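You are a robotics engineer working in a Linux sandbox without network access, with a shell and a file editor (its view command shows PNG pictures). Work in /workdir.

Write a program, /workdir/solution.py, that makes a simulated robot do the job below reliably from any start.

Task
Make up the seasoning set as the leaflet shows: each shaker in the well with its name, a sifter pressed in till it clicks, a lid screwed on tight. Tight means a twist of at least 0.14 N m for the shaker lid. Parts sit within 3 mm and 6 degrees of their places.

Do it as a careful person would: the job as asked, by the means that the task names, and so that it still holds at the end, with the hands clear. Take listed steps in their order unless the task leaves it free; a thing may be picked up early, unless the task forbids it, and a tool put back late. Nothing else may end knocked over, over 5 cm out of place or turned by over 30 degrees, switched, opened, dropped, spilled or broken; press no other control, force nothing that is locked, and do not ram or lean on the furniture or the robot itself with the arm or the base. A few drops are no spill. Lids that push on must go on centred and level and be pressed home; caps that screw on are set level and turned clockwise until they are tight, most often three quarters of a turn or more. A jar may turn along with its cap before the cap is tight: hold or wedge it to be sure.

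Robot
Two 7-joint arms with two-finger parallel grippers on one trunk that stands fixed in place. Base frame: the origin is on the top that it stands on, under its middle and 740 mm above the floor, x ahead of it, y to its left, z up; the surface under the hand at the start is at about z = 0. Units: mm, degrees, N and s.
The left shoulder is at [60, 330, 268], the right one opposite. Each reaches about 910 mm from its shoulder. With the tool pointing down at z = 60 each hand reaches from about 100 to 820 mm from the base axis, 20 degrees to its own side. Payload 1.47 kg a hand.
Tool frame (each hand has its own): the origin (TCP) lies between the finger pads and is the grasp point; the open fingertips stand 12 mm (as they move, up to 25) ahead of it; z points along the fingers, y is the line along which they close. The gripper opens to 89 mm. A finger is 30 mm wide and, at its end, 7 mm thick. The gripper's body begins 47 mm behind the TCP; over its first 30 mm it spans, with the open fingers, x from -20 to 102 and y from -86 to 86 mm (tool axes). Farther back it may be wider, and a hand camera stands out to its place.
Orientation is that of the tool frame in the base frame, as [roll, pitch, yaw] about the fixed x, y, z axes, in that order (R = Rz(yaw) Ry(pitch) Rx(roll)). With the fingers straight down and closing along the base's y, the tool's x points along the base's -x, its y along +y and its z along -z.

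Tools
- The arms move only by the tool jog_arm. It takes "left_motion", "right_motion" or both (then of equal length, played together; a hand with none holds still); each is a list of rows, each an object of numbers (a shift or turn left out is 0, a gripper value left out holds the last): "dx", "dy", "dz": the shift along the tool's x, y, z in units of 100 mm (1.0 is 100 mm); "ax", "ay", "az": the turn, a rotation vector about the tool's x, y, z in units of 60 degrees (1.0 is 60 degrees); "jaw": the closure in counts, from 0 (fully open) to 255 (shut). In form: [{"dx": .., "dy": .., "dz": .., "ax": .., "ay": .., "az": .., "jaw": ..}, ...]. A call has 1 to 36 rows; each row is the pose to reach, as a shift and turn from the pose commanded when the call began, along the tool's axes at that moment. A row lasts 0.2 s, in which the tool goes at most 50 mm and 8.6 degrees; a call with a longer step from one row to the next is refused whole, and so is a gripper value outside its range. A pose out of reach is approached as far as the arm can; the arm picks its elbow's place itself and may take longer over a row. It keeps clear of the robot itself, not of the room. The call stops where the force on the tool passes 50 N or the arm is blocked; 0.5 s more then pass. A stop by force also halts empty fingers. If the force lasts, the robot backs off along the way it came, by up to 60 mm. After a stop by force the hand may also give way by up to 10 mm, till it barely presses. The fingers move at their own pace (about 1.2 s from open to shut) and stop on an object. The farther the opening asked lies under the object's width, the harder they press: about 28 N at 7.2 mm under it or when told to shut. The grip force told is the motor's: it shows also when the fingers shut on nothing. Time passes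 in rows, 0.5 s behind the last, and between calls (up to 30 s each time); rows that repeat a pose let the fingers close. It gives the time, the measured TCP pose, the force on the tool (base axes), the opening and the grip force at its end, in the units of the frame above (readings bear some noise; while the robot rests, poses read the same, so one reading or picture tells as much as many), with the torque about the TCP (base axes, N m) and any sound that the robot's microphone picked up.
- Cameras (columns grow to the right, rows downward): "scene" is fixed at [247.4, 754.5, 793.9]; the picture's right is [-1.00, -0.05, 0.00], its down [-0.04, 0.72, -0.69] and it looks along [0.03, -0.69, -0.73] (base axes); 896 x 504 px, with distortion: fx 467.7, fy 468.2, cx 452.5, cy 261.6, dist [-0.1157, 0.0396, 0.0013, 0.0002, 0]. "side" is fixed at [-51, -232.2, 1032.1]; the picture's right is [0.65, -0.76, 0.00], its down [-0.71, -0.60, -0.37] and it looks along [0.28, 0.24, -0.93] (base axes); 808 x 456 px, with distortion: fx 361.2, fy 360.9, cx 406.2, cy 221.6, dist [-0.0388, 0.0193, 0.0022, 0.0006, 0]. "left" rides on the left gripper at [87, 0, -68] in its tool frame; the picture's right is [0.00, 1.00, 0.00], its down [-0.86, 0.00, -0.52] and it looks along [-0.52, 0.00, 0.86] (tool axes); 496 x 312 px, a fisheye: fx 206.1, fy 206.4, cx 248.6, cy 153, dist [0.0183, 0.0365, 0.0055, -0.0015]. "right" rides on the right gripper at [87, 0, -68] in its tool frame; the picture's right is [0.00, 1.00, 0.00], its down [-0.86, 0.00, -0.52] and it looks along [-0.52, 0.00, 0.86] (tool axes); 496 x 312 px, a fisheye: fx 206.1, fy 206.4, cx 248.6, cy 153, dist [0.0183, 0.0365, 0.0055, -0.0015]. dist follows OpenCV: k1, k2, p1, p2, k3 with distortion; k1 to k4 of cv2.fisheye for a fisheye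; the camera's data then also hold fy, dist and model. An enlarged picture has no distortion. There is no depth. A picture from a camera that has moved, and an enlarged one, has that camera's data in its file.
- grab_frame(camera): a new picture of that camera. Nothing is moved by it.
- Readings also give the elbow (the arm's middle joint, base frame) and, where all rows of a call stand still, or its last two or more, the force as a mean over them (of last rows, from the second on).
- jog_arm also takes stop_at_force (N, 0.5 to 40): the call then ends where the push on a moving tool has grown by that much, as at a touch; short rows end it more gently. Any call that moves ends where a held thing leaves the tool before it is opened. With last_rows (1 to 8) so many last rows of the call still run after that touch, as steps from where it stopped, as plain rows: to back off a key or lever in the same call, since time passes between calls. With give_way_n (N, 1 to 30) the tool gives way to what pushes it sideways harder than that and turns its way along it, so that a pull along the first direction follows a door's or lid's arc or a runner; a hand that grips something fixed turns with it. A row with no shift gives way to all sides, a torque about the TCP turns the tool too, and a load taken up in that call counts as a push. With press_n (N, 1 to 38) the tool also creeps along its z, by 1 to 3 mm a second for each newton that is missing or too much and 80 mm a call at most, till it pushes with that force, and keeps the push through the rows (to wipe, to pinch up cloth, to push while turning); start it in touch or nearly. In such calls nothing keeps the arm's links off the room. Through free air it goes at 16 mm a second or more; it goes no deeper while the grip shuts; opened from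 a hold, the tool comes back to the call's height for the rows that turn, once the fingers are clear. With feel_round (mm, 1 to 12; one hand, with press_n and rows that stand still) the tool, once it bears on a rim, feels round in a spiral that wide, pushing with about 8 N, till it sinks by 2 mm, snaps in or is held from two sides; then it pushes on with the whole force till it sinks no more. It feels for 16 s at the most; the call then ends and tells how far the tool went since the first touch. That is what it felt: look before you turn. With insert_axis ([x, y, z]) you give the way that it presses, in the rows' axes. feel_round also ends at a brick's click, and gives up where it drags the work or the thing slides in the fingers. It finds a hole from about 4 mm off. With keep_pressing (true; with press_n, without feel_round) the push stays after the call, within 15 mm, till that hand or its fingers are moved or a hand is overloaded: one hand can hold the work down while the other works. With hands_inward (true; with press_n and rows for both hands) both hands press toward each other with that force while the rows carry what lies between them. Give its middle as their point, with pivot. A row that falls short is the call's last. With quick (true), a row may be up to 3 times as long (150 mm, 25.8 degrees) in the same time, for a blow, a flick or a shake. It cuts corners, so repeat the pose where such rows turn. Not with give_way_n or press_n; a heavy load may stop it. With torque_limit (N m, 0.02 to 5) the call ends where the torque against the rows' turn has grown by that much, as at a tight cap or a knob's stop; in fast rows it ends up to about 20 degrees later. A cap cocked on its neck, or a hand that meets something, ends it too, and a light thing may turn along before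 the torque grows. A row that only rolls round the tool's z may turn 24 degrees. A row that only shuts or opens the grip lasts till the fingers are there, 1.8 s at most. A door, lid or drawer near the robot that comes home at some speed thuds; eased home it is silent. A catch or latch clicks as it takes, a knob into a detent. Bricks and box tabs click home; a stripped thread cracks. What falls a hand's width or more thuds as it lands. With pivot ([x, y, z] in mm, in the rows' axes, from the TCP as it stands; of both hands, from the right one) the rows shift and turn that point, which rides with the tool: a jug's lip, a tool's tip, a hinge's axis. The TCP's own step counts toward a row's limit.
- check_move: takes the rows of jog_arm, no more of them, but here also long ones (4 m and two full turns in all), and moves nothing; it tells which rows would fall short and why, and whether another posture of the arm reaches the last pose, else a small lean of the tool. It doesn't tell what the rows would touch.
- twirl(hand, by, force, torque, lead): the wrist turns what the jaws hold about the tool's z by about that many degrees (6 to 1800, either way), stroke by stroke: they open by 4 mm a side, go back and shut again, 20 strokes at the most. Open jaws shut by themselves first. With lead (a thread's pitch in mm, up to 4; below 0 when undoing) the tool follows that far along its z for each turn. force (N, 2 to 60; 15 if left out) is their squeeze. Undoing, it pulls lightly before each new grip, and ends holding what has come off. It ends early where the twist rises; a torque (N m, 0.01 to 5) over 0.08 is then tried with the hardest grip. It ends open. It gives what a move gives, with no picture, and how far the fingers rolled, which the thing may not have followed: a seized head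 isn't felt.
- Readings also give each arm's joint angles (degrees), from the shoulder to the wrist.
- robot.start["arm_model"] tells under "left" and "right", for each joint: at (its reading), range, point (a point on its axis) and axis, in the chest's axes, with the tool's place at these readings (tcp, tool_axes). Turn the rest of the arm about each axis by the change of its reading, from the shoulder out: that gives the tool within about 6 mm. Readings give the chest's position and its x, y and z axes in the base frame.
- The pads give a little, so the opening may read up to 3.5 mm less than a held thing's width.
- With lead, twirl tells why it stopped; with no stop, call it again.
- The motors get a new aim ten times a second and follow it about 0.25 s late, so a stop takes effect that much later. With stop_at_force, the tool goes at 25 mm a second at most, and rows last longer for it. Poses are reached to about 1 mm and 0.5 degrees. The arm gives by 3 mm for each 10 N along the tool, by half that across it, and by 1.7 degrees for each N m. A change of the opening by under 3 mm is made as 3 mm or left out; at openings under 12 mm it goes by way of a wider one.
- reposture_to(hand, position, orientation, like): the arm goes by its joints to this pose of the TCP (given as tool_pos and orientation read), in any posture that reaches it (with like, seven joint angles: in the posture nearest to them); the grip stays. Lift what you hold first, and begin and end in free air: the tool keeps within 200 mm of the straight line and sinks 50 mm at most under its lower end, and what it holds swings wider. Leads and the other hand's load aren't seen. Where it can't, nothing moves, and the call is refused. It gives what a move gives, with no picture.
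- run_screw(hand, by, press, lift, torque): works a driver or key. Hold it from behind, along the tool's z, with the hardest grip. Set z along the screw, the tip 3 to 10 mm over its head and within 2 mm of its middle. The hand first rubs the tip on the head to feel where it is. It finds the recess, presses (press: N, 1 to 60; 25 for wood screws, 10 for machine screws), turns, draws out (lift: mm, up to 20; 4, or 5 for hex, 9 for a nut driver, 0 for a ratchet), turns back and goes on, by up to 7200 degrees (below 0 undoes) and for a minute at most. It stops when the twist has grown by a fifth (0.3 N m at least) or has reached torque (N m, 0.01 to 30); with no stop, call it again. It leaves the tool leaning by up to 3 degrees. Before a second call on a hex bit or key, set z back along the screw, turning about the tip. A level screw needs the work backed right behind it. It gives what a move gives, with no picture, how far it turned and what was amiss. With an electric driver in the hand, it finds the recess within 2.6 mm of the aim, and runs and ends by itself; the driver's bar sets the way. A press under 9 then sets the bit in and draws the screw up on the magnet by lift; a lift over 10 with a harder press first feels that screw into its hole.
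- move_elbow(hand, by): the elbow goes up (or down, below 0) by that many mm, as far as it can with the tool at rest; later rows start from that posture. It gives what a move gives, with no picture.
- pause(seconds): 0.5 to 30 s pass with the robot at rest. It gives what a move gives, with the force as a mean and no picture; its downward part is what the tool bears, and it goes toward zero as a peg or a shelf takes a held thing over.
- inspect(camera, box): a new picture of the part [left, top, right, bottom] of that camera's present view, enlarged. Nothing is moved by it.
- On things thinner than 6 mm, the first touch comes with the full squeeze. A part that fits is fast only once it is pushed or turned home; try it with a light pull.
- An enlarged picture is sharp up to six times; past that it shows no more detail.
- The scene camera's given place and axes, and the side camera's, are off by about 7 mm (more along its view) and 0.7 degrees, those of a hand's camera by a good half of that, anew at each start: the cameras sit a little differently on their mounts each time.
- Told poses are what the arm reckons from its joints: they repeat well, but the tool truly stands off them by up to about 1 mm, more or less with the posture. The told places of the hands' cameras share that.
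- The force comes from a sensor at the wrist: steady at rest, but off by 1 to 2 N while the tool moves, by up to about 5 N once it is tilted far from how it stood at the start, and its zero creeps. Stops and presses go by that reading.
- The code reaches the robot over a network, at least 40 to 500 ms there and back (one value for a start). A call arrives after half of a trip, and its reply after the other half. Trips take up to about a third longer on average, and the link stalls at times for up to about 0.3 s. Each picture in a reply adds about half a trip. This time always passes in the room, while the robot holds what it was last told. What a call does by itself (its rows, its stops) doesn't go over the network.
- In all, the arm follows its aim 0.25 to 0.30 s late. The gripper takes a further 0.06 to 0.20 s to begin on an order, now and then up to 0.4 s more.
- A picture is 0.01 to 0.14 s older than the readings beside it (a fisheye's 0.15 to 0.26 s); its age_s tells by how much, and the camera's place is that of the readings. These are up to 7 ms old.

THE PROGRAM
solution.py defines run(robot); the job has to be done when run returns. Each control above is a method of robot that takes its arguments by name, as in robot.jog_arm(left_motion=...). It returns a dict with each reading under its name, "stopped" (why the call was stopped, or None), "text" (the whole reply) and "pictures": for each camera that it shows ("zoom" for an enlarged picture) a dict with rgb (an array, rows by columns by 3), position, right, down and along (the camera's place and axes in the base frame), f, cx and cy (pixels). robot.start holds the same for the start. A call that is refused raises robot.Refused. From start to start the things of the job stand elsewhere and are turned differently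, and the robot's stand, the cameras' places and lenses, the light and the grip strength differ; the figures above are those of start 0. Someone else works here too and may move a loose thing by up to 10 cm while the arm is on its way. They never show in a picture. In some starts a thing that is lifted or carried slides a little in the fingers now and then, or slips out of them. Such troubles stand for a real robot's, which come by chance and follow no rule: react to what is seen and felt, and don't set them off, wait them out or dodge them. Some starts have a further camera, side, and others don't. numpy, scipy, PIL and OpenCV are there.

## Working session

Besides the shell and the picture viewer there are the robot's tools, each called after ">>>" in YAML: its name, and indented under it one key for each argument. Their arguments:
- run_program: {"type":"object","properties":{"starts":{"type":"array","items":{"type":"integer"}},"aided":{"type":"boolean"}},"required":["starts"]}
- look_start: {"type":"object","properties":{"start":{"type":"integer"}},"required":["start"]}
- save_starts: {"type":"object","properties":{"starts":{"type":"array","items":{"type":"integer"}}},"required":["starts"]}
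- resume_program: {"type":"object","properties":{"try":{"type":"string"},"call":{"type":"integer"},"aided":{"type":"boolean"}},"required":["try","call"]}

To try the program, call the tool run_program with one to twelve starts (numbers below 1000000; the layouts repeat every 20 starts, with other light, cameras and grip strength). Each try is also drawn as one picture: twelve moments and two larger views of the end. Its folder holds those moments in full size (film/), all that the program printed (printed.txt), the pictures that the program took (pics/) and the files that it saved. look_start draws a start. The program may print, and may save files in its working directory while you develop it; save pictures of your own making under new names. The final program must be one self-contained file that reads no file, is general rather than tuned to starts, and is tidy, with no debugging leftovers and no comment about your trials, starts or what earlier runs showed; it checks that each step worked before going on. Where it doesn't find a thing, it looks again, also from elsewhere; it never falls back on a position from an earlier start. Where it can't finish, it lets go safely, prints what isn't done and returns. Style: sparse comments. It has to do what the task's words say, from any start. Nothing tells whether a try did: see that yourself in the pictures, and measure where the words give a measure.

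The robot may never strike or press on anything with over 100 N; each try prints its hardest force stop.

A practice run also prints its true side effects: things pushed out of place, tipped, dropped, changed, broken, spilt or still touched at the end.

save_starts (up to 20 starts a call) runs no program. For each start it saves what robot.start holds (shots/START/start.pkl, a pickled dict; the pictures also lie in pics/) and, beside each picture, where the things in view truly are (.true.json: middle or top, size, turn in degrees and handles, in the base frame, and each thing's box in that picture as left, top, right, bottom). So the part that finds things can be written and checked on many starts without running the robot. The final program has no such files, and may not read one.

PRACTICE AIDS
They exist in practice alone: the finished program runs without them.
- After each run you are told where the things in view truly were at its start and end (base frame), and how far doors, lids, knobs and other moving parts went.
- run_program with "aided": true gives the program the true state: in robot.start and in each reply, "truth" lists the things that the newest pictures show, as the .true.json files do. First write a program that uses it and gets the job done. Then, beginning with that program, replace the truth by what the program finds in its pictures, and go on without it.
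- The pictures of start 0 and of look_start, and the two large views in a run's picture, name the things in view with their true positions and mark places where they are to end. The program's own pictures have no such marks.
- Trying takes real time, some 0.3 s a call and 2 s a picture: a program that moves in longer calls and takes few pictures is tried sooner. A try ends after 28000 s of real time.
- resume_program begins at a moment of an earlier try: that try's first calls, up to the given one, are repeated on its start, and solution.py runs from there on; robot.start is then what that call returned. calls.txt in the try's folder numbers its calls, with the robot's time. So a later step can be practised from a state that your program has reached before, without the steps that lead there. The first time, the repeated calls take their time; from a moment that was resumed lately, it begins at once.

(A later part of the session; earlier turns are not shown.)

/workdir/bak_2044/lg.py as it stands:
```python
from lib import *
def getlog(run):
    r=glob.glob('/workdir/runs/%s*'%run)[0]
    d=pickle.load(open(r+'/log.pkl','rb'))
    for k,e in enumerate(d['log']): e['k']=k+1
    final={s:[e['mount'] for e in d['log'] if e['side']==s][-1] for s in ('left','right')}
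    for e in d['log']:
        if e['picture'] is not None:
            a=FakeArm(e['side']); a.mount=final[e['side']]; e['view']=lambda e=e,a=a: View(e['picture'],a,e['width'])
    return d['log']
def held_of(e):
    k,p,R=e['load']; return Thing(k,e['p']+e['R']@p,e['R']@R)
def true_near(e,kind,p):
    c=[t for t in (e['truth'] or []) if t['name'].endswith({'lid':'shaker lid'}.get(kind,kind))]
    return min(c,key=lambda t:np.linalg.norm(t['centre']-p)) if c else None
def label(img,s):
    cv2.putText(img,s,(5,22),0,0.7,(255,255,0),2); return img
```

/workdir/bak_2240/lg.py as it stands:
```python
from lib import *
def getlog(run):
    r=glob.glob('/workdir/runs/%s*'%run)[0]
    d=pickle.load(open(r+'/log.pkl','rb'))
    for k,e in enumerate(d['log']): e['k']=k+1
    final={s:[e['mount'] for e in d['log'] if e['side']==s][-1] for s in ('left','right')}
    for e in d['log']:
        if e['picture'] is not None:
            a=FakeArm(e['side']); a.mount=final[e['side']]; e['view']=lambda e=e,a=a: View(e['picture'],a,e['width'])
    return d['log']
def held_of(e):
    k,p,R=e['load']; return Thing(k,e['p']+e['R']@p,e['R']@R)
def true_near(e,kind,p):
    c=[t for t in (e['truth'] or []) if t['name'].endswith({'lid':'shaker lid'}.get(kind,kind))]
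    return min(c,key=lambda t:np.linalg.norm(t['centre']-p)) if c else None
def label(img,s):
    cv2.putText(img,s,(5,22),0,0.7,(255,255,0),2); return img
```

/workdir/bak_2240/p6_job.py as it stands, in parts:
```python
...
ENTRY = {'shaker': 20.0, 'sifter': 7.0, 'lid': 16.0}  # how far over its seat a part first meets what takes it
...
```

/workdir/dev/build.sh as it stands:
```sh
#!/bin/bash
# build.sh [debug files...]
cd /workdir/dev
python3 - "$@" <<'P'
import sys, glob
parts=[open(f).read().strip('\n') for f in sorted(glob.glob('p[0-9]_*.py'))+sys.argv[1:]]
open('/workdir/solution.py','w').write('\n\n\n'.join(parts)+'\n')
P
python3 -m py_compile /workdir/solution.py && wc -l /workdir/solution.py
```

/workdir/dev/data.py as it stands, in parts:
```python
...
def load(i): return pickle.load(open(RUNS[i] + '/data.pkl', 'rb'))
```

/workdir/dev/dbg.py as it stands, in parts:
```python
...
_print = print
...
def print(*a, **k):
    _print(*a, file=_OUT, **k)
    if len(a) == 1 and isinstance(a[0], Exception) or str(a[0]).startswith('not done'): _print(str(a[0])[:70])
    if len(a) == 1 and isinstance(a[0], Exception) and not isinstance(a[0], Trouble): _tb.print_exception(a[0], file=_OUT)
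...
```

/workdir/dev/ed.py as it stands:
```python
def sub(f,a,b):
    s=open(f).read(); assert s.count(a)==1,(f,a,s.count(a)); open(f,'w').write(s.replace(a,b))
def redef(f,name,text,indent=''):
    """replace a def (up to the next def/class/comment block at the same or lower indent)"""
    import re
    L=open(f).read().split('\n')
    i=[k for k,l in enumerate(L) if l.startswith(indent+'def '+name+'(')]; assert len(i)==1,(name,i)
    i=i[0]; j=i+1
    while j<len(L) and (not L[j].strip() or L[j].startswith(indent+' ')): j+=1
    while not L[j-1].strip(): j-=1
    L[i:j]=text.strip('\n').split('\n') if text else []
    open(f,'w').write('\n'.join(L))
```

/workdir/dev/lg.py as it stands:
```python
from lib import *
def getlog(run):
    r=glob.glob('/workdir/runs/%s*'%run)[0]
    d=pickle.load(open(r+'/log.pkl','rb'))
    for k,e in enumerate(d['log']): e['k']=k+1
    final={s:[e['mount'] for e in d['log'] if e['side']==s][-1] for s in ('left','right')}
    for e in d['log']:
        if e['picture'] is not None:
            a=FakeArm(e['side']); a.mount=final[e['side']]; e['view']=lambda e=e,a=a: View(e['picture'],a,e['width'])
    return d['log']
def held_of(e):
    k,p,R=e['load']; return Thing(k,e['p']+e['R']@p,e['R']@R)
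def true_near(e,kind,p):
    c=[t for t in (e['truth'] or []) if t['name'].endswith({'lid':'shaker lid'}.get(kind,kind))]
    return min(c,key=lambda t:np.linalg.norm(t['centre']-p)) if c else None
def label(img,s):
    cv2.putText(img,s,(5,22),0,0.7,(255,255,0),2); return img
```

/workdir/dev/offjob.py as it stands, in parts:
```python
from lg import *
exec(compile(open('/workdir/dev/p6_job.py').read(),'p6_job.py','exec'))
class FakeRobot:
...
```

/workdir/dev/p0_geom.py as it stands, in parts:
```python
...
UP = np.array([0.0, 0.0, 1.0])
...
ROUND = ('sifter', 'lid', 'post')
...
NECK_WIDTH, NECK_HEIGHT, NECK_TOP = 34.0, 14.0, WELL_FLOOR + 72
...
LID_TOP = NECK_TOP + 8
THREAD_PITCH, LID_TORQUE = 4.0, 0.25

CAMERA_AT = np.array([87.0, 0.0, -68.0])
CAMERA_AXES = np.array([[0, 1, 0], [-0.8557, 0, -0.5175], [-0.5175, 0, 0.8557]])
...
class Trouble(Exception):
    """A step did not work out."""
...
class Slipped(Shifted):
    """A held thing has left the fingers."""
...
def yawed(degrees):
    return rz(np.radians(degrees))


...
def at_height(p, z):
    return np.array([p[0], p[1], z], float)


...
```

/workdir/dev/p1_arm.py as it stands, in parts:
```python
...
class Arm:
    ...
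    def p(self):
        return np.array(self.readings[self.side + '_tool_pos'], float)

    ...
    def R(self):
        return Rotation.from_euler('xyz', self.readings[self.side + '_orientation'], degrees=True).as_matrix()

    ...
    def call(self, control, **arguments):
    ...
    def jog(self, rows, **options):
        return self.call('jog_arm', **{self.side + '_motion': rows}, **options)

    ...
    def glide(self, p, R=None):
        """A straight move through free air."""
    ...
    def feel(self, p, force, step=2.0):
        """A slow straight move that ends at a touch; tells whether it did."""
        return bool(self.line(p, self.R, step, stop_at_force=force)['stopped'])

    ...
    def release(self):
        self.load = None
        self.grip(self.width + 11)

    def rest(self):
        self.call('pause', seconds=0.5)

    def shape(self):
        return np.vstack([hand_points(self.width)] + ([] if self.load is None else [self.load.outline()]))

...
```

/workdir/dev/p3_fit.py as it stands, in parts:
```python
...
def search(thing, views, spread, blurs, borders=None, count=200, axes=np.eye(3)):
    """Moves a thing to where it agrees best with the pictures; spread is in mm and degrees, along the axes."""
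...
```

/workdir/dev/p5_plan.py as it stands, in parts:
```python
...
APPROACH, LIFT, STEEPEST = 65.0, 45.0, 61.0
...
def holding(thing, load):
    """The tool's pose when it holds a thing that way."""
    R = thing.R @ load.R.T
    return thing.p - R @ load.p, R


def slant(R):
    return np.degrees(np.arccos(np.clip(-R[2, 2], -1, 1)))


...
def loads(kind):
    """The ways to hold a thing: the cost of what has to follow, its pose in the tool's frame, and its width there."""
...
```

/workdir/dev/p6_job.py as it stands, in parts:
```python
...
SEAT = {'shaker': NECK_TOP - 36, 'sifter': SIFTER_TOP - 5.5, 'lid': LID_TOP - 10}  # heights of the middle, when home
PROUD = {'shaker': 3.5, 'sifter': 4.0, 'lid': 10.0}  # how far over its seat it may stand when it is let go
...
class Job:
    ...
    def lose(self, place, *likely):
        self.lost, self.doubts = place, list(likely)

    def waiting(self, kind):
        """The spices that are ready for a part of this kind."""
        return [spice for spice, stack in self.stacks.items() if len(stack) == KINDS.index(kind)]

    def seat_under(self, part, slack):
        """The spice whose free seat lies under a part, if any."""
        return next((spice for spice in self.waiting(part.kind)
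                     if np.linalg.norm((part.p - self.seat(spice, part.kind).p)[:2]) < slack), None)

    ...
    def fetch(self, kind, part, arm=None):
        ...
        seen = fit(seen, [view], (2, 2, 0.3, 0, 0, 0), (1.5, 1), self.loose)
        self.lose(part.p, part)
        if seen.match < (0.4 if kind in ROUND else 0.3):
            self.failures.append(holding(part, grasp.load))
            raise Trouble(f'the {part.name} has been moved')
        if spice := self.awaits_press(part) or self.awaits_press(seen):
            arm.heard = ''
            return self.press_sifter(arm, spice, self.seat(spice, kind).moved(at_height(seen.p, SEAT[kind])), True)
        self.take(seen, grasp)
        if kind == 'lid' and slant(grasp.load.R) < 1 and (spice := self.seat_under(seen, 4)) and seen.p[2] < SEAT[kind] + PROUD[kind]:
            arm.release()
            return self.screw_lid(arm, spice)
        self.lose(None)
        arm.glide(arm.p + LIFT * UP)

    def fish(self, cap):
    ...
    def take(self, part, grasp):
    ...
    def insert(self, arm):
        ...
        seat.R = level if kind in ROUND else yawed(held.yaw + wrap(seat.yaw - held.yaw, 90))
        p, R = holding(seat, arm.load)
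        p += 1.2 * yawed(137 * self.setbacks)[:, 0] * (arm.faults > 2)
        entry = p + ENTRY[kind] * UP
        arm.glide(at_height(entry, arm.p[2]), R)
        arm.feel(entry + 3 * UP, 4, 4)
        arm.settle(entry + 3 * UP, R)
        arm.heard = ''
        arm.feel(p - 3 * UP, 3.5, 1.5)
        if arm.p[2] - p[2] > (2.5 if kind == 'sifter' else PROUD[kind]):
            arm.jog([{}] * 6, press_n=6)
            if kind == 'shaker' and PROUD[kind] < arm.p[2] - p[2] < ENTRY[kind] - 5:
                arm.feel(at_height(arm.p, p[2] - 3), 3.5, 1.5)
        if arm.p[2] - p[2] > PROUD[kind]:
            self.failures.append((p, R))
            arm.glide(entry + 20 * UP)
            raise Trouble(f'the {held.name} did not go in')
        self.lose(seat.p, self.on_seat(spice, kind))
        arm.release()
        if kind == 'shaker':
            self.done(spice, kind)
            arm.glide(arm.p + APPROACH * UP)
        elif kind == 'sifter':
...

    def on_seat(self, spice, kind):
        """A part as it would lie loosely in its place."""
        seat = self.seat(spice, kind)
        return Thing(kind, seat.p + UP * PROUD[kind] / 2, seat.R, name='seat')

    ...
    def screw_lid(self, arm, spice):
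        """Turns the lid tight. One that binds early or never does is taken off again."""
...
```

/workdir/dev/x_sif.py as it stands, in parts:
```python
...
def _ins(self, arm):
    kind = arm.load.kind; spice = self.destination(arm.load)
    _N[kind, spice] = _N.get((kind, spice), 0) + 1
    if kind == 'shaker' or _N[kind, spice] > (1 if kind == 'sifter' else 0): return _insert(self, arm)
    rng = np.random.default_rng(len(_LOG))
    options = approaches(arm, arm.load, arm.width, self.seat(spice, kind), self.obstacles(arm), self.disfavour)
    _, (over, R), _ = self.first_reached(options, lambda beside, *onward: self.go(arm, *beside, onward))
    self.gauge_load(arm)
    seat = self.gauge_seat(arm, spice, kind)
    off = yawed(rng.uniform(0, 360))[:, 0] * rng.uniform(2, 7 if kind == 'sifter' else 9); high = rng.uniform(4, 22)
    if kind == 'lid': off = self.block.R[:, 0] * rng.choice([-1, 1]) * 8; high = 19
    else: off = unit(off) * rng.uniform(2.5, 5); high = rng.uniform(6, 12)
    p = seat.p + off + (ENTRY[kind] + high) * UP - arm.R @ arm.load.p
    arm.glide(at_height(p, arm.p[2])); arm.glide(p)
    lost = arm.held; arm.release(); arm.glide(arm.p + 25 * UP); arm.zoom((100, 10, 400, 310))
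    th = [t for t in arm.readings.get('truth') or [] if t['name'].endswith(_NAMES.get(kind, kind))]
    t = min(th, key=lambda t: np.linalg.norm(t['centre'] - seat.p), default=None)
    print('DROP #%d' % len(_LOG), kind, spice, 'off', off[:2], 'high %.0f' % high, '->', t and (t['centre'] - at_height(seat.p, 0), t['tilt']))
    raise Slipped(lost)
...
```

View /workdir/pics/m.png

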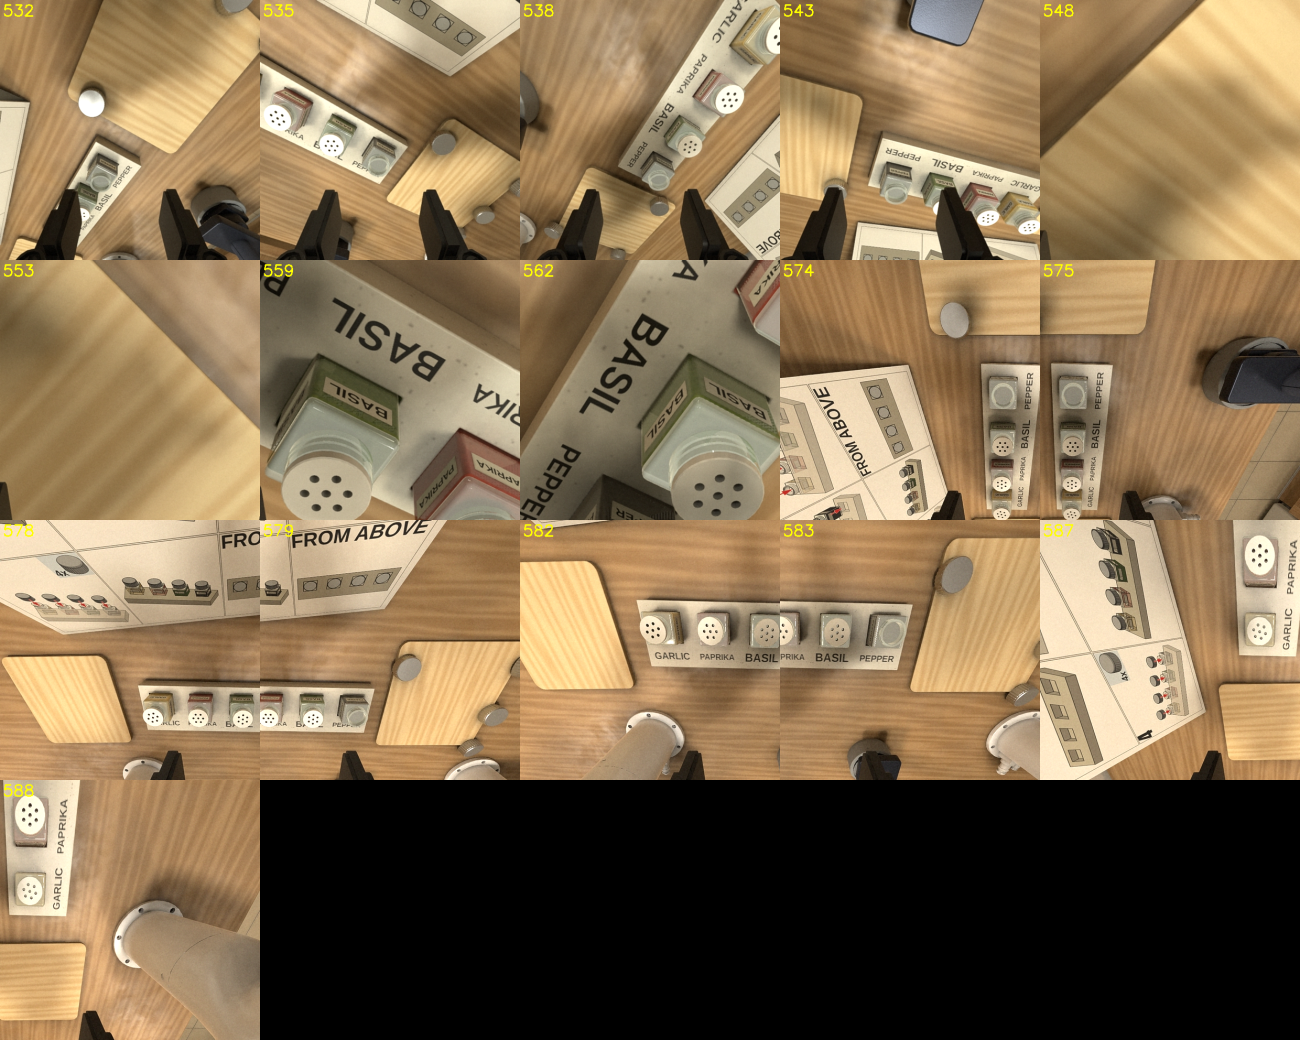

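```bash
cd /workdir/dev; cat > /tmp/e.py <<'E'
from ed import *
sub('p0_geom.py','''THREAD_PITCH, LID_TORQUE = 4.0, 0.25
''','''THREAD_PITCH, LID_TORQUE = 4.0, 0.25
SHAKER_WEIGHT = 1.7  # N
''')
sub('p1_arm.py','''    def shape(self):
''','''    def weigh(self):
        return -self.call('pause', seconds=1)[self.side + '_wrist_force'][2]

    def snagged(self, unladen):
        """Lifts the held cap a little; if a shaker's weight comes along, sets it down again and tells so."""
        low = self.p
        self.glide(low + 9 * UP)
        if self.weigh() - unladen < SHAKER_WEIGHT / 2:
            return False
        self.feel(low - 6 * UP, 3.5, 1.5)
        return True

    def shape(self):
''')
sub('p6_job.py','''        self.take(seen, grasp)
        if kind == 'lid' and slant(grasp.load.R) < 1 and (spice := self.seat_under(seen, 4)) and seen.p[2] < SEAT[kind] + PROUD[kind]:
            arm.release()
            return self.screw_lid(arm, spice)
        self.lose(None)
        arm.glide(arm.p + LIFT * UP)
''','''        self.pick_up(seen, grasp)

    def pick_up(self, part, grasp):
        """Takes a part and lifts it; a lid that has caught its thread is screwed on instead."""
        arm, on_shaker = grasp.arm, part.kind in ROUND and part.p[2] > NECK_TOP - 10
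        unladen = arm.weigh() if on_shaker else None
        self.take(part, grasp)
        spice = part.kind == 'lid' and slant(grasp.load.R) < 1 and self.seat_under(part, 4)
        if on_shaker and (spice and part.p[2] < SEAT['lid'] + PROUD['lid'] or arm.snagged(unladen)):
            arm.release()
            if spice:
                return self.screw_lid(arm, spice)
            self.failures.append(holding(part, grasp.load))
            arm.glide(arm.p - APPROACH * arm.R[:, 2])
            raise Trouble(f'a shaker comes along with the {part.kind}')
        self.lose(None)
        arm.glide(arm.p + LIFT * UP)
''')
sub('p6_job.py','''        arm.feel(p - 3 * UP, 3.5, 1.5)
        if arm.p[2] - p[2] > (2.5 if kind == 'sifter' else PROUD[kind]):
            arm.jog([{}] * 6, press_n=6)
            if kind == 'shaker' and PROUD[kind] < arm.p[2] - p[2] < ENTRY[kind] - 5:
                arm.feel(at_height(arm.p, p[2] - 3), 3.5, 1.5)
        if arm.p[2] - p[2] > PROUD[kind]:
            self.failures''','''        if not self.lower(arm, p):
            self.failures''')
sub('p6_job.py','''    def on_seat(self, spice, kind):
''','''    def lower(self, arm, p):
        """Feels its way down with the held part, and tells whether that went in."""
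        kind, unladen = arm.load.kind, arm.weigh()
        arm.feel(p - 3 * UP, 3.5, 1.5)
        if arm.p[2] - p[2] > (2.5 if kind == 'sifter' else PROUD[kind]):
            arm.jog([{}] * 6, press_n=6)
            arm.rest()
            if kind == 'shaker' and PROUD[kind] < arm.p[2] - p[2] < ENTRY[kind] - 5:
                arm.feel(at_height(arm.p, p[2] - 3), 3.5, 1.5)
        return arm.p[2] - p[2] < PROUD[kind] or kind in ROUND and arm.snagged(unladen)

    def on_seat(self, spice, kind):
''')
E
PYTHONPATH=.:$PYTHONPATH python3 /tmp/e.py
cat > x_snag.py <<'E'
# ======== forces the weight check
_M = {}
_lower0 = Job.lower
def _lower1(job, arm, p):
    kind, left = arm.load.kind, len(job.waiting(arm.load.kind))
    first = (kind, left) not in _M
    _M[kind, left] = 1
    if kind == 'lid' and first and left == 4:
        print('TEST reads too high'); return _lower0(job, arm, p - 6 * UP)
    if kind in ROUND and first and left == 3:
        print('TEST misses'); side = 3.5 * yawed(len(_LOG) * 37)[:, 0]
        arm.glide(arm.p + side); return _lower0(job, arm, p + side)
    r = _lower0(job, arm, p)
    if kind == 'lid' and first and left == 2 and r:
        print('TEST left on the thread'); lost = arm.held
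        arm.release(); arm.glide(arm.p + 45 * UP); _M['high'] = 1
        raise Slipped(lost)
    return r
Job.lower = _lower1
_pick0 = Job.pick_up
def _pick1(job, part, grasp):
    if _M.pop('high', 0): PROUD['lid'] = 2.0
    try: return _pick0(job, part, grasp)
    finally: PROUD['lid'] = 10.0
Job.pick_up = _pick1
_weigh0 = Arm.weigh
def _weigh1(arm):
    w = _weigh0(arm); print('   weigh %.2f z %.1f' % (w, arm.p[2])); return w
Arm.weigh = _weigh1
_snag0 = Arm.snagged
def _snag1(arm, unladen):
    r = _snag0(arm, unladen); print('   SNAGGED', r, arm.p); _print('snagged', r); return r
Arm.snagged = _snag1
E
./build.sh dbg.py x_snag.py
```

```text
2012 /workdir/solution.py
```

>>> run_program:
  starts: [484,485,488,493,496,498]
  aided: true

```text
start 484: the program ran to its end; ended at 1631 s after 970 calls; force stops 0; side effects: none; picture: runs/050_start484/film.png
truly, at the start (base frame, mm): seasoning block middle [316.0, 106.0, 15.0], turned -99.0 degrees; garlic shaker middle [343.0, 458.0, 46.0], turned -159.0 degrees; paprika shaker middle [285.0, 407.0, 46.0], turned -98.0 degrees; basil shaker middle [369.0, 349.0, 46.0], turned -81.0 degrees; pepper shaker middle [278.0, 340.0, 46.0], turned -88.0 degrees; sifter middle [253.0, -143.0, 16.0], turned 90.0 degrees; sifter middle [253.0, -215.0, 16.0], turned 90.0 degrees; sifter middle [327.0, -110.0, 16.0], turned 94.0 degrees; sifter middle [404.0, -315.0, 16.0], turned -115.0 degrees; shaker lid middle [197.0, -297.0, 15.0], turned 43.0 degrees; shaker lid middle [325.0, -287.0, 20.0], turned 90.0 degrees; shaker lid middle [434.0, -120.0, 18.0], turned 172.0 degrees; shaker lid middle [320.0, -215.0, 20.0], turned -65.0 degrees; seasoning set leaflet middle [574.0, 157.0,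 133.0], turned -101.0 degrees; lid board middle [325.0, -215.0, 5.0], turned -90.0 degrees; shaker board middle [319.0, 390.0, 5.0], turned -84.0 degrees
truly, at the end (base frame, mm): seasoning block middle [316.0, 106.0, 15.0], turned -99.0 degrees; garlic shaker middle [345.0, 216.0, 46.0], turned 173.0 degrees; paprika shaker middle [334.0, 142.0, 46.0], turned 170.0 degrees; basil shaker middle [322.0, 67.0, 46.0], turned 171.0 degrees; pepper shaker middle [311.0, -6.0, 46.0], turned -8.0 degrees; sifter middle [334.0, 142.0, 81.0], turned -159.0 degrees; sifter middle [311.0, -6.0, 81.0], turned 67.0 degrees; sifter middle [345.0, 216.0, 81.0], turned 158.0 degrees; sifter middle [322.0, 67.0, 81.0], turned 95.0 degrees; shaker lid middle [322.0, 67.0, 80.0], turned -51.0 degrees; shaker lid middle [345.0, 216.0, 80.0], turned -95.0 degrees; shaker lid middle [334.0, 142.0, 80.0], turned 9.0 degrees; shaker lid middle [311.0, -6.0, 80.0], turned 48.0 degrees; lid board middle [325.0, -215.0, 5.0], turned -90.0 degrees; shaker board middle [319.0, 390.0, 5.0], turned -84.0 degrees; basil plant middle [625.0, -511.0, 125.0], turned -90.0 degrees
the paprika did not go in
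the paprika did not go in
the pepper has slipped out of the fingers
snagged False
the sifter did not go in
the fingers did not get round the lid
the lid is not where it was thought to be
snagged True
the lid has slipped out of the fingers
the lid has slipped out of the fingers
the lid has slipped out of the fingers
snagged True

start 485: the program ran to its end; ended at 1294 s after 763 calls; force stops 0; side effects: none; picture: runs/050_start485/film.png
truly, at the start (base frame, mm): seasoning block middle [323.0, 193.0, 15.0], turned -92.0 degrees; garlic shaker middle [367.0, 577.0, 46.0], turned 110.0 degrees; paprika shaker middle [284.0, 526.0, 46.0], turned 76.0 degrees; basil shaker middle [363.0, 439.0, 46.0], turned -89.0 degrees; pepper shaker middle [294.0, 460.0, 46.0], turned 118.0 degrees; sifter middle [218.0, 73.0, 6.0], turned -38.0 degrees; sifter middle [114.0, -216.0, 6.0], turned -176.0 degrees; sifter middle [427.0, -169.0, 16.0], turned -169.0 degrees; sifter middle [325.0, -33.0, 16.0], turned -71.0 degrees; shaker lid middle [257.0, -156.0, 20.0], turned -89.0 degrees; shaker lid middle [319.0, -218.0, 20.0], turned 161.0 degrees; shaker lid middle [430.0, 0.0, 16.0], turned 170.0 degrees; shaker lid middle [397.0, -115.0, 20.0], turned 90.0 degrees; seasoning set leaflet middle [566.0, 260.0, 133.0], turned -86.0 degrees; lid board middle [325.0, -115.0, 5.0], turned -90.0 degrees; shaker board middle [319.0, 487.0, 5.0], turned -92.0 degrees
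truly, at the end (base frame, mm): seasoning block middle [323.0, 193.0, 15.0], turned -92.0 degrees; garlic shaker middle [339.0, 305.0, 46.0], turned -2.0 degrees; paprika shaker middle [336.0, 230.0, 46.0], turned 176.0 degrees; basil shaker middle [334.0, 155.0, 46.0], turned -93.0 degrees; pepper shaker middle [331.0, 80.0, 46.0], turned -3.0 degrees; sifter middle [334.0, 155.0, 81.0], turned -48.0 degrees; sifter middle [331.0, 80.0, 81.0], turned 162.0 degrees; sifter middle [336.0, 230.0, 81.0], turned -110.0 degrees; sifter middle [339.0, 305.0, 81.0], turned 133.0 degrees; shaker lid middle [336.0, 230.0, 80.0], turned 96.0 degrees; shaker lid middle [331.0, 80.0, 80.0], turned 176.0 degrees; shaker lid middle [339.0, 305.0, 80.0], turned -84.0 degrees; shaker lid middle [334.0, 155.0, 80.0], turned -122.0 degrees; shaker board middle [319.0, 487.0, 5.0], turned -92.0 degrees; basil plant middle [625.0, -411.0, 125.0], turned -90.0 degrees; lid board middle [325.0, -115.0, 5.0], turned -90.0 degrees
the paprika did not go in
the fingers did not get round the sifter
the sifter is not where it was thought to be
snagged False
the sifter did not go in
snagged False
the sifter did not go in
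snagged True
snagged False
the lid did not go in
the lid has slipped out of the fingers
snagged True

start 488: the program ran to its end; ended at 2918 s after 1811 calls; force stops 0; side effects: none; picture: runs/050_start488/film.png
truly, at the start (base frame, mm): seasoning block middle [219.0, 202.0, 15.0], turned -87.0 degrees; garlic shaker middle [322.0, 554.0, 46.0], turned -58.0 degrees; paprika shaker middle [241.0, 523.0, 46.0], turned -4.0 degrees; basil shaker middle [259.0, 437.0, 46.0], turned -95.0 degrees; pepper shaker middle [171.0, 573.0, 46.0], turned 106.0 degrees; sifter middle [153.0, -43.0, 16.0], turned 90.0 degrees; sifter middle [153.0, -115.0, 16.0], turned 90.0 degrees; sifter middle [191.0, -169.0, 16.0], turned 14.0 degrees; sifter middle [225.0, -115.0, 16.0], turned 90.0 degrees; shaker lid middle [85.0, -215.0, 10.0], turned -155.0 degrees; shaker lid middle [345.0, -205.0, 16.0], turned 24.0 degrees; shaker lid middle [284.0, 3.0, 17.0], turned -174.0 degrees; shaker lid middle [184.0, -236.0, 16.0], turned -64.0 degrees; seasoning set leaflet middle [480.0, 274.0, 133.0], turned -84.0 degrees; shaker board middle [220.0, 489.0, 5.0], turned -98.0 degrees; basil plant middle [525.0, -411.0, 125.0], turned -90.0 degrees
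truly, at the end (base frame, mm): seasoning block middle [219.0, 202.0, 15.0], turned -87.0 degrees; garlic shaker middle [202.0, -91.0, 59.0], turned 103.0 degrees; paprika shaker middle [229.0, 240.0, 46.0], turned -177.0 degrees; basil shaker middle [233.0, 165.0, 46.0], turned 94.0 degrees; pepper shaker middle [237.0, 90.0, 46.0], turned -177.0 degrees; sifter middle [229.0, 240.0, 81.0], turned -27.0 degrees; sifter middle [233.0, 165.0, 81.0], turned 93.0 degrees; sifter middle [237.0, 90.0, 81.0], turned 138.0 degrees; sifter middle [202.0, -91.0, 25.0], turned 118.0 degrees; shaker lid middle [128.0, 39.0, 10.0], turned -58.0 degrees; shaker lid middle [202.0, -91.0, 20.0], turned 53.0 degrees; shaker lid middle [229.0, 240.0, 80.0], turned -146.0 degrees; shaker lid middle [233.0, 165.0, 80.0], turned 10.0 degrees; basil plant middle [525.0, -411.0, 125.0], turned -90.0 degrees; shaker board middle [220.0, 489.0, 5.0], turned -98.0 degrees; seasoning set leaflet middle [480.0, 274.0, 133.0], turned -84.0 degrees
the fingers did not get round the sifter
the sifter is not where it was thought to be
snagged False
the sifter did not go in
snagged False
the lid did not go in
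the lid does not sit well in the fingers
the lid is not where it was thought to be
the lid is not where it was thought to be
the lid is not where it was thought to be
the sifter is not where it was thought to be
the place for the garlic lid was not where it had been
the place for the garlic lid was not where it had been
the lid is not where it was thought to be
the lid is not where it was thought to be
the lid is not where it was thought to be
the lid is not where it was thought to be
the lid is not where it was thought to be
the lid is not where it was thought to be
the lid is not where it was thought to be
the lid is not where it was thought to be
the lid is not where it was thought to be
snagged False
the lid did not go in
the lid is not where it was thought to be
the lid has been moved
the lid is not where it was thought to be
the lid is not where it was thought to be
the lid has been moved
the lid has been moved
the fingers did not get round the lid
the fingers did not get round the lid
the lid is not where it was thought to be
the lid is not where it was thought to be
the lid is not where it was thought to be
there is no pose for it
the lid is not where it was thought to be
the fingers did not get round the lid
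the lid has been moved
the lid has been moved
not done: the garlic lid
not done: the pepper lid

start 493: the program ran to its end; ended at 1796 s after 915 calls; force stops 0; side effects: none; picture: runs/050_start493/film.png
truly, at the start (base frame, mm): seasoning block middle [259.0, 155.0, 15.0], turned -93.0 degrees; garlic shaker middle [417.0, 511.0, 21.0], turned 93.0 degrees; paprika shaker middle [203.0, 575.0, 21.0], turned 0.0 degrees; basil shaker middle [299.0, 354.0, 46.0], turned 113.0 degrees; pepper shaker middle [259.0, 464.0, 46.0], turned -101.0 degrees; sifter middle [80.0, 10.0, 6.0], turned -82.0 degrees; sifter middle [203.0, -165.0, 16.0], turned 90.0 degrees; sifter middle [292.0, -78.0, 16.0], turned -77.0 degrees; sifter middle [285.0, -142.0, 16.0], turned -134.0 degrees; shaker lid middle [169.0, -241.0, 20.0], turned -156.0 degrees; shaker lid middle [271.0, -254.0, 20.0], turned 161.0 degrees; shaker lid middle [378.0, -80.0, 20.0], turned 80.0 degrees; shaker lid middle [362.0, -214.0, 20.0], turned 100.0 degrees; lid board middle [275.0, -165.0, 5.0], turned -90.0 degrees; seasoning set leaflet middle [513.0, 228.0, 133.0], turned -83.0 degrees; basil plant middle [575.0, -461.0, 125.0], turned -90.0 degrees
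truly, at the end (base frame, mm): seasoning block middle [259.0, 155.0, 15.0], turned -93.0 degrees; garlic shaker middle [277.0, 267.0, 46.0], turned 179.0 degrees; paprika shaker middle [273.0, 192.0, 46.0], turned -93.0 degrees; basil shaker middle [268.0, 117.0, 46.0], turned 176.0 degrees; pepper shaker middle [264.0, 42.0, 46.0], turned -5.0 degrees; sifter middle [264.0, 42.0, 81.0], turned 145.0 degrees; sifter middle [273.0, 192.0, 81.0], turned -93.0 degrees; sifter middle [277.0, 267.0, 81.0], turned 14.0 degrees; sifter middle [268.0, 117.0, 81.0], turned 101.0 degrees; shaker lid middle [264.0, 42.0, 80.0], turned 128.0 degrees; shaker lid middle [268.0, 117.0, 80.0], turned -169.0 degrees; shaker lid middle [277.0, 267.0, 80.0], turned 9.0 degrees; shaker lid middle [273.0, 192.0, 80.0], turned 106.0 degrees; basil plant middle [575.0, -461.0, 125.0], turned -90.0 degrees; shaker board middle [270.0, 430.0, 5.0], turned -90.0 degrees; lid board middle [275.0, -165.0, 5.0], turned -90.0 degrees
the pepper has slipped out of the fingers
the sifter has slipped out of the fingers
snagged False
the sifter did not go in
snagged True
snagged False
the lid did not go in
the lid has slipped out of the fingers
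snagged True

start 496: the program ran to its end; ended at 1492 s after 801 calls; force stops 0; side effects: none; picture: runs/050_start496/film.png
truly, at the start (base frame, mm): seasoning block middle [314.0, 195.0, 15.0], turned -88.0 degrees; garlic shaker middle [410.0, 399.0, 46.0], turned -35.0 degrees; paprika shaker middle [254.0, 547.0, 46.0], turned -57.0 degrees; basil shaker middle [339.0, 449.0, 46.0], turned -114.0 degrees; pepper shaker middle [274.0, 434.0, 46.0], turned -94.0 degrees; sifter middle [253.0, -43.0, 16.0], turned 90.0 degrees; sifter middle [253.0, -115.0, 16.0], turned 90.0 degrees; sifter middle [391.0, -172.0, 16.0], turned -173.0 degrees; sifter middle [325.0, -115.0, 16.0], turned 90.0 degrees; shaker lid middle [205.0, -194.0, 17.0], turned -177.0 degrees; shaker lid middle [281.0, -171.0, 20.0], turned 14.0 degrees; shaker lid middle [390.0, -16.0, 20.0], turned 24.0 degrees; shaker lid middle [322.0, -31.0, 20.0], turned 87.0 degrees; seasoning set leaflet middle [574.0, 272.0, 133.0], turned -90.0 degrees; lid board middle [325.0, -115.0, 5.0], turned -90.0 degrees; shaker board middle [320.0, 480.0, 5.0], turned -90.0 degrees
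truly, at the end (base frame, mm): seasoning block middle [314.0, 195.0, 15.0], turned -88.0 degrees; garlic shaker middle [322.0, 307.0, 46.0], turned -177.0 degrees; paprika shaker middle [325.0, 232.0, 46.0], turned 2.0 degrees; basil shaker middle [328.0, 158.0, 46.0], turned -88.0 degrees; pepper shaker middle [330.0, 82.0, 46.0], turned -89.0 degrees; sifter middle [330.0, 82.0, 81.0], turned -74.0 degrees; sifter middle [325.0, 232.0, 81.0], turned -13.0 degrees; sifter middle [328.0, 158.0, 81.0], turned -147.0 degrees; sifter middle [322.0, 307.0, 81.0], turned 18.0 degrees; shaker lid middle [330.0, 82.0, 80.0], turned -88.0 degrees; shaker lid middle [325.0, 232.0, 80.0], turned 2.0 degrees; shaker lid middle [322.0, 307.0, 80.0], turned 178.0 degrees; shaker lid middle [328.0, 158.0, 80.0], turned -44.0 degrees; shaker board middle [320.0, 480.0, 5.0], turned -90.0 degrees; basil plant middle [625.0, -411.0, 125.0], turned -90.0 degrees; lid board middle [325.0, -115.0, 5.0], turned -90.0 degrees
snagged False
the sifter did not go in
the fingers did not get round the sifter
the sifter is not where it was thought to be
snagged True
snagged False
the lid did not go in
the lid does not sit well in the fingers
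the lid has slipped out of the fingers
snagged True
the lid has slipped out of the fingers
the lid is not where it was thought to be

start 498: the program ran to its end; ended at 1140 s after 694 calls; force stops 0; side effects: none; picture: runs/050_start498/film.png
truly, at the start (base frame, mm): seasoning block middle [305.0, 90.0, 15.0], turned -90.0 degrees; garlic shaker middle [349.0, 449.0, 46.0], turned 74.0 degrees; paprika shaker middle [255.0, 461.0, 46.0], turned -89.0 degrees; basil shaker middle [375.0, 304.0, 46.0], turned 30.0 degrees; pepper shaker middle [287.0, 300.0, 46.0], turned 123.0 degrees; sifter middle [253.0, -143.0, 16.0], turned 90.0 degrees; sifter middle [179.0, -295.0, 6.0], turned -90.0 degrees; sifter middle [332.0, -114.0, 16.0], turned -177.0 degrees; sifter middle [342.0, -210.0, 16.0], turned 165.0 degrees; shaker lid middle [253.0, -287.0, 20.0], turned 90.0 degrees; shaker lid middle [357.0, -303.0, 20.0], turned -9.0 degrees; shaker lid middle [395.0, -109.0, 20.0], turned -23.0 degrees; shaker lid middle [397.0, -215.0, 20.0], turned 90.0 degrees; seasoning set leaflet middle [575.0, 171.0, 133.0], turned -78.0 degrees; lid board middle [325.0, -215.0, 5.0], turned -90.0 degrees; basil plant middle [625.0, -511.0, 125.0], turned -90.0 degrees
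truly, at the end (base frame, mm): seasoning block middle [305.0, 90.0, 15.0], turned -90.0 degrees; garlic shaker middle [317.0, 203.0, 46.0], turned 180.0 degrees; paprika shaker middle [317.0, 128.0, 46.0], turned -90.0 degrees; basil shaker middle [317.0, 53.0, 46.0], turned 1.0 degrees; pepper shaker middle [317.0, -23.0, 46.0], turned 180.0 degrees; sifter middle [317.0, 128.0, 81.0], turned 60.0 degrees; sifter middle [317.0, -23.0, 81.0], turned -45.0 degrees; sifter middle [317.0, 203.0, 81.0], turned -150.0 degrees; sifter middle [317.0, 53.0, 81.0], turned 0.0 degrees; shaker lid middle [317.0, -23.0, 80.0], turned -76.0 degrees; shaker lid middle [317.0, 53.0, 80.0], turned 11.0 degrees; shaker lid middle [317.0, 203.0, 80.0], turned -138.0 degrees; shaker lid middle [317.0, 128.0, 80.0], turned 104.0 degrees; lid board middle [325.0, -215.0, 5.0], turned -90.0 degrees; shaker board middle [320.0, 380.0, 5.0], turned -90.0 degrees; basil plant middle [625.0, -511.0, 125.0], turned -90.0 degrees
snagged False
the sifter did not go in
snagged True
snagged False
the lid did not go in
the lid has slipped out of the fingers
snagged True
```

```bash
cd /workdir; grep -A16 "TEST reads" runs/050_start488/dbg.txt | cut -c1-250; echo; for f in runs/050_*/dbg.txt; do echo $f; grep -E "weigh|SNAGGED" $f | grep -B2 SNAGGED | grep -v '^--' | awk '{ if ($1=="weigh") printf "%s@%s ", $2,$4; else print $2}' ; done
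```

```text
TEST reads too high
   weigh 0.60 z 118.2
   felt down to [226.1 313.8  86.2] short of goal [-0.3 -0.3 15.2] F [-0.1, -0.1, 0.2]  | truth shaker lid d=[ 1.1 -2.2  0.2] tilt 0 yaw 150.0
   weigh 1.40 z 114.5
   SNAGGED False [225.2 315.7 114.5]
the lid did not go in
the lid does not sit well in the fingers
#643 t895 cpu0.9 put_down: lid [170.3 -43.6  20. ] tilt 0.0 yaw 89.3 s0.00 m0.00 slant 15
#649 t909 cpu1.8 examine: right lid [168.1 -50.2  37.4] tilt 96.5 yaw 129.6 s0.77 m0.52 | truth shaker lid d=[ 0.1  1.8 -0.6] tilt 90 yaw 180.0
#667 t934 cpu0.0 take: left p [168.3 -63.1  49.8] head -95 slant 27 w 40.9 seen m0.49 load [-5.3 -0.  16.3] lean [ 0. 70.]
#677 t949 cpu1.8 put_down: lid [169.1 -45.7  20.1] tilt 0.0 yaw 120.0 s0.00 m0.00 slant 63
the lid is not where it was thought to be
#710 t1005 cpu13.2 seek: lid swept False
  lid [ 242.8 -216.5   24. ] tilt 86.9 yaw -16.4 s0.79 m0.69 | truth shaker lid d=[57.8 19.5  8. ] tilt 20 yaw -64.0
  lid [175.4 -39.5  31.1] tilt 95.7 yaw 3.2 s0.39 m0.45 | truth shaker lid d=[ 2.4 -1.5  0.1] tilt 90 yaw -138.0
the lid is not where it was thought to be
#731 t1042 cpu1.8 examine: left lid [173.2 -38.6  31.9] tilt 94.5 yaw -73.1 s0.93 m0.58 | truth shaker lid d=[ 0.2 -0.6  0.9] tilt 90 yaw -138.0

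runs/050_start484/dbg.txt
-0.00@114.7 -0.10@118.7 False
0.20@117.7 1.60@111.4 True
0.10@170.3 1.70@113.5 True
runs/050_start485/dbg.txt
0.10@115.4 0.10@122.6 False
-0.00@116.1 0.10@119.8 False
-0.40@119.1 1.00@112.1 True
-0.40@118.0 -0.40@121.3 False
-0.70@170.5 1.00@114.7 True
runs/050_start488/dbg.txt
-0.00@114.8 0.10@119.9 False
0.60@118.2 1.40@114.5 False
0.30@117.5 0.30@120.1 False
runs/050_start493/dbg.txt
0.50@114.6 0.40@118.7 False
0.80@118.4 2.20@111.6 True
-0.00@117.7 0.20@120.5 False
0.30@170.2 2.00@113.9 True
runs/050_start496/dbg.txt
-0.10@114.6 -0.10@119.0 False
0.10@118.1 1.60@111.3 True
0.10@117.8 0.20@120.6 False
-0.40@170.6 1.60@114.3 True
runs/050_start498/dbg.txt
-0.80@114.0 -0.60@116.5 False
-0.10@117.6 1.30@111.1 True
-0.10@118.4 -0.20@121.7 False
0.10@170.2 1.50@112.9 True
```

```bash
cd /workdir/dev; cat > /tmp/a.py <<'E'
from lg import *
import re
for r in sorted(glob.glob('/workdir/runs/050_*')):
    L=pickle.load(open(r+'/log.pkl','rb'))['log']; base=None
    def ft(e): return np.r_[e['force'], eval(re.search(e['side']+r'_wrist_torque: (\[.*?\])',e['text'])[1])]
    for k,e in enumerate(L):
        if e['where'].endswith('weigh') or e['where'].endswith('_weigh1'):
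            if 'snag' in e['where']:
                d=ft(e)-ft(base); print(r[-3:],k+1,e['load'][0],d.round(2).tolist(),'norm %.2f'%np.linalg.norm(d[:3]), (e['p']-base['p']).round(1), 'lift reading',(ft(L[k-1])-ft(base))[:3].round(1))
            else: base=e
L=pickle.load(open('/workdir/runs/050_start488/log.pkl','rb'))['log']
k=[k for k,e in enumerate(L) if 'snag' in e['where'] and e['load'][0]=='lid'][0]
for e in L[k-8:k+9]: print(e['where'][-40:],e['control'],e['p'],e['force'],e['width'])
E
PYTHONPATH=.:$PYTHONPATH python3 /tmp/a.py
```

```text
484 431 sifter [0.0, -0.2, 0.1, 0.03, 0.0, 0.01] norm 0.22 [-0.4 -0.4  4. ] lift reading [ 0.   0.  -0.2]
484 649 lid [0.1, -0.2, -1.4, 0.04, 0.01, -0.01] norm 1.42 [ 0.   0.2 -6.3] lift reading [ 0.  -0.1 -1.5]
484 895 lid [-0.2, -0.2, -1.6, 0.02, -0.03, -0.01] norm 1.62 [  2.    0.7 -56.8] lift reading [-0.4 -0.5 -1.7]
485 399 sifter [-0.1, 0.1, 0.0, -0.04, -0.02, 0.01] norm 0.14 [-0.1  1.6  7.2] lift reading [-0.1  0.1 -0.1]
485 416 sifter [-0.6, -0.2, -0.1, 0.02, -0.08, -0.02] norm 0.64 [0.9 1.4 3.7] lift reading [-0.4 -0.2 -0.1]
485 611 lid [0.1, 0.1, -1.4, -0.01, 0.02, 0.01] norm 1.41 [-0.3 -0.1 -7. ] lift reading [ 0.1  0.2 -1.4]
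485 652 lid [0.1, 0.2, 0.0, -0.03, 0.01, 0.0] norm 0.22 [0.  0.8 3.3] lift reading [-0.1  0.4 -0.3]
485 716 lid [0.1, -0.2, -1.7, 0.03, 0.0, 0.0] norm 1.71 [ -0.4   0.3 -55.8] lift reading [ 0.3 -0.3 -1.9]
488 476 sifter [0.1, 0.2, -0.1, -0.03, 0.02, 0.0] norm 0.24 [-0.1 -0.2  5.1] lift reading [-0.1  0.3  0. ]
488 631 lid [0.2, -0.4, -0.8, 0.03, 0.03, -0.01] norm 0.92 [ 0.1  0.  -3.7] lift reading [ 0.  -0.3 -1.4]
488 1227 lid [-0.1, 0.1, 0.0, -0.03, -0.01, 0.01] norm 0.14 [-0.2  0.   2.6] lift reading [0.1 0.2 0. ]
493 555 sifter [0.1, 0.3, 0.1, -0.05, 0.0, 0.0] norm 0.33 [-0.6  0.9  4.1] lift reading [-0.1  0.3 -0.2]
493 721 lid [0.2, 0.3, -1.4, -0.04, -0.07, -0.01] norm 1.45 [ 0.4  0.  -6.8] lift reading [ 0.7  0.  -1.6]
493 766 lid [-0.1, 0.1, -0.2, -0.02, -0.04, -0.02] norm 0.24 [0.1 0.3 2.8] lift reading [-0.1  0.  -0.4]
493 843 lid [-0.1, -0.3, -1.7, 0.03, -0.02, -0.01] norm 1.73 [  1.6   1.  -56.3] lift reading [ 0.3 -0.3 -1.2]
496 331 sifter [0.0, 0.1, 0.0, -0.02, 0.0, -0.01] norm 0.10 [-0.3  0.6  4.4] lift reading [-0.1  0.1  0. ]
496 532 lid [0.0, -0.1, -1.5, 0.01, 0.0, 0.0] norm 1.50 [ 0.  -0.1 -6.8] lift reading [ 0.1 -0.1 -1.7]
496 568 lid [-0.1, -0.1, -0.1, 0.02, -0.02, 0.0] norm 0.17 [-0.3  0.3  2.8] lift reading [ 0.  -0.2  0. ]
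496 673 lid [-0.3, -0.1, -2.0, 0.02, -0.03, -0.01] norm 2.02 [ -0.3   1.4 -56.3] lift reading [-0.3 -0.1 -1.8]
498 341 sifter [-0.1, -0.1, -0.2, 0.01, -0.02, 0.0] norm 0.24 [-0.1  0.   2.5] lift reading [-0.1 -0.1 -0.1]
498 529 lid [-0.1, -0.4, -1.4, 0.06, -0.02, -0.01] norm 1.46 [-0.6  0.2 -6.5] lift reading [ 0.  -0.4 -1.4]
498 569 lid [-0.2, -0.2, 0.1, 0.02, -0.04, 0.0] norm 0.30 [-0.4  0.8  3.3] lift reading [-0.3 -0.2  0.2]
498 640 lid [-0.6, -0.5, -1.4, 0.01, -0.08, 0.01] norm 1.60 [  2.7   0.  -57.3] lift reading [-0.4 -0.6 -1.4]
insert/feel jog_arm [225.7 315.7 118.4] [-0.1, -0.3, -0.5] 40.9
insert/settle jog_arm [225.9 315.8 118.9] [0.0, -0.1, -0.2] 40.9
insert/settle jog_arm [225.  316.5 119. ] [0.1, 0.0, 0.0] 40.9
insert/settle jog_arm [225.1 315.7 118.3] [-0.1, -0.2, -0.5] 40.9
insert/_lower1/lower/_weigh1/weigh pause [225.1 315.7 118.2] [-0.2, 0.1, -0.6] 40.9
insert/_lower1/lower/feel jog_arm [224.9 315.4 105.5] [-0.1, -0.1, 0.2] 40.9
insert/_lower1/lower jog_arm [225.1 315.7 105.4] [-1.1, -1.8, 5.4] 40.9
insert/_lower1/lower/rest pause [225.1 315.7 105.3] [-1.0, -1.8, 5.1] 40.9
nsert/_lower1/lower/_snag1/snagged/glide jog_arm [225.3 315.1 109.5] [0.1, 0.0, -1.6] 40.9
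nsert/_lower1/lower/_snag1/snagged/glide jog_arm [225.1 315.7 114.4] [-0.2, -0.2, -2.0] 40.9
ower1/lower/_snag1/snagged/_weigh1/weigh pause [225.2 315.7 114.5] [0.0, -0.3, -1.4] 40.9
insert/glide jog_arm [225.1 316.2 135.3] [0.1, 0.0, -1.6] 40.9
insert/go/travel/swing reposture_to [215.6 270.6 143.4] [0.5, 3.1, 0.2] 40.5
insert/go/travel/rest pause [215.5 270.6 143.2] [0.5, 3.1, 0.0] 40.5
insert/gauge_load/picture/zoom inspect [215.5 270.6 143.2] [0.5, 3.1, 0.0] 40.5
put_down/go/travel/swing reposture_to [199.2 167.4 142.2] [-2.9, -2.7, 2.0] 40.9
put_down/go/travel/swing reposture_to [184.3  66.4 141.2] [0.1, -0.2, -1.7] 40.9
```

```bash
cd /workdir/dev; cat > /tmp/e.py <<'E'
from ed import *
sub('p0_geom.py','SHAKER_WEIGHT = 1.7  # N','SHAKER_WEIGHT = 1.5  # N')
sub('p1_arm.py','''        return -self.call('pause', seconds=1)[self.side + '_wrist_force'][2]
''','''        return -np.mean([self.call('pause', seconds=1)[self.side + '_wrist_force'][2] for _ in range(3)])
''')
sub('p1_arm.py','< SHAKER_WEIGHT / 2:','< 0.4 * SHAKER_WEIGHT:')
sub('p6_job.py','''        kind, unladen = arm.load.kind, arm.weigh()
''','''        kind = arm.load.kind
        unladen = arm.weigh() if kind in ROUND else None
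''')
E
PYTHONPATH=.:$PYTHONPATH python3 /tmp/e.py
cat > /tmp/a.py <<'E'
import pickle
L=pickle.load(open('/workdir/runs/050_start488/log.pkl','rb'))['log']
k=[k for k,e in enumerate(L) if 'snag' in e['where'] and e['load'][0]=='lid'][0]
print(k, L[k-5]['where'], L[k-5]['t'])
E
python3 /tmp/a.py; awk '$1>612 && $1<632' ../runs/050_start488/calls.txt | tr '\n' ';'
cat > x_probe.py <<'E'
# ======== probe
def run(robot):
    robot.start['pictures'] = {'left': None, 'right': None}; job = Job(robot)
    arm = min(job.arms, key=lambda a: a.p[2])
    arm.load, arm.gripped = loads('lid')[0][1], arm.width
    w0 = Arm.weigh
    def w1(a):
        w = w0(a); print('weigh %.2f at %.1f' % (w, a.p[2])); return w
    Arm.weigh = w1
    print([round(float(w0(arm)), 2) for _ in range(6)])
    print(job.lower(arm, arm.p - 25 * UP), arm.p)
    low = arm.p; arm.glide(low + 8 * UP)
    print([round(float(w0(arm)), 2) for _ in range(6)])
    arm.feel(low - 6 * UP, 3.5, 1.5)
E
./build.sh x_probe.py
```

```text
628 insert/settle 866.6
613 854.0 s reposture_to;614 855.9 s reposture_to;615 857.1 s reposture_to;616 858.4 s reposture_to;617 859.4 s pause;618 859.5 s inspect;619 860.2 s inspect;620 862.6 s jog_arm;621 864.3 s jog_arm;622 865.1 s jog_arm;623 865.9 s jog_arm;624 866.6 s jog_arm;625 868.2 s pause;626 870.8 s jog_arm;627 872.5 s jog_arm;628 873.6 s pause;629 875.2 s jog_arm;630 876.1 s jog_arm;631 877.7 s pause;1911 /workdir/solution.py
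```

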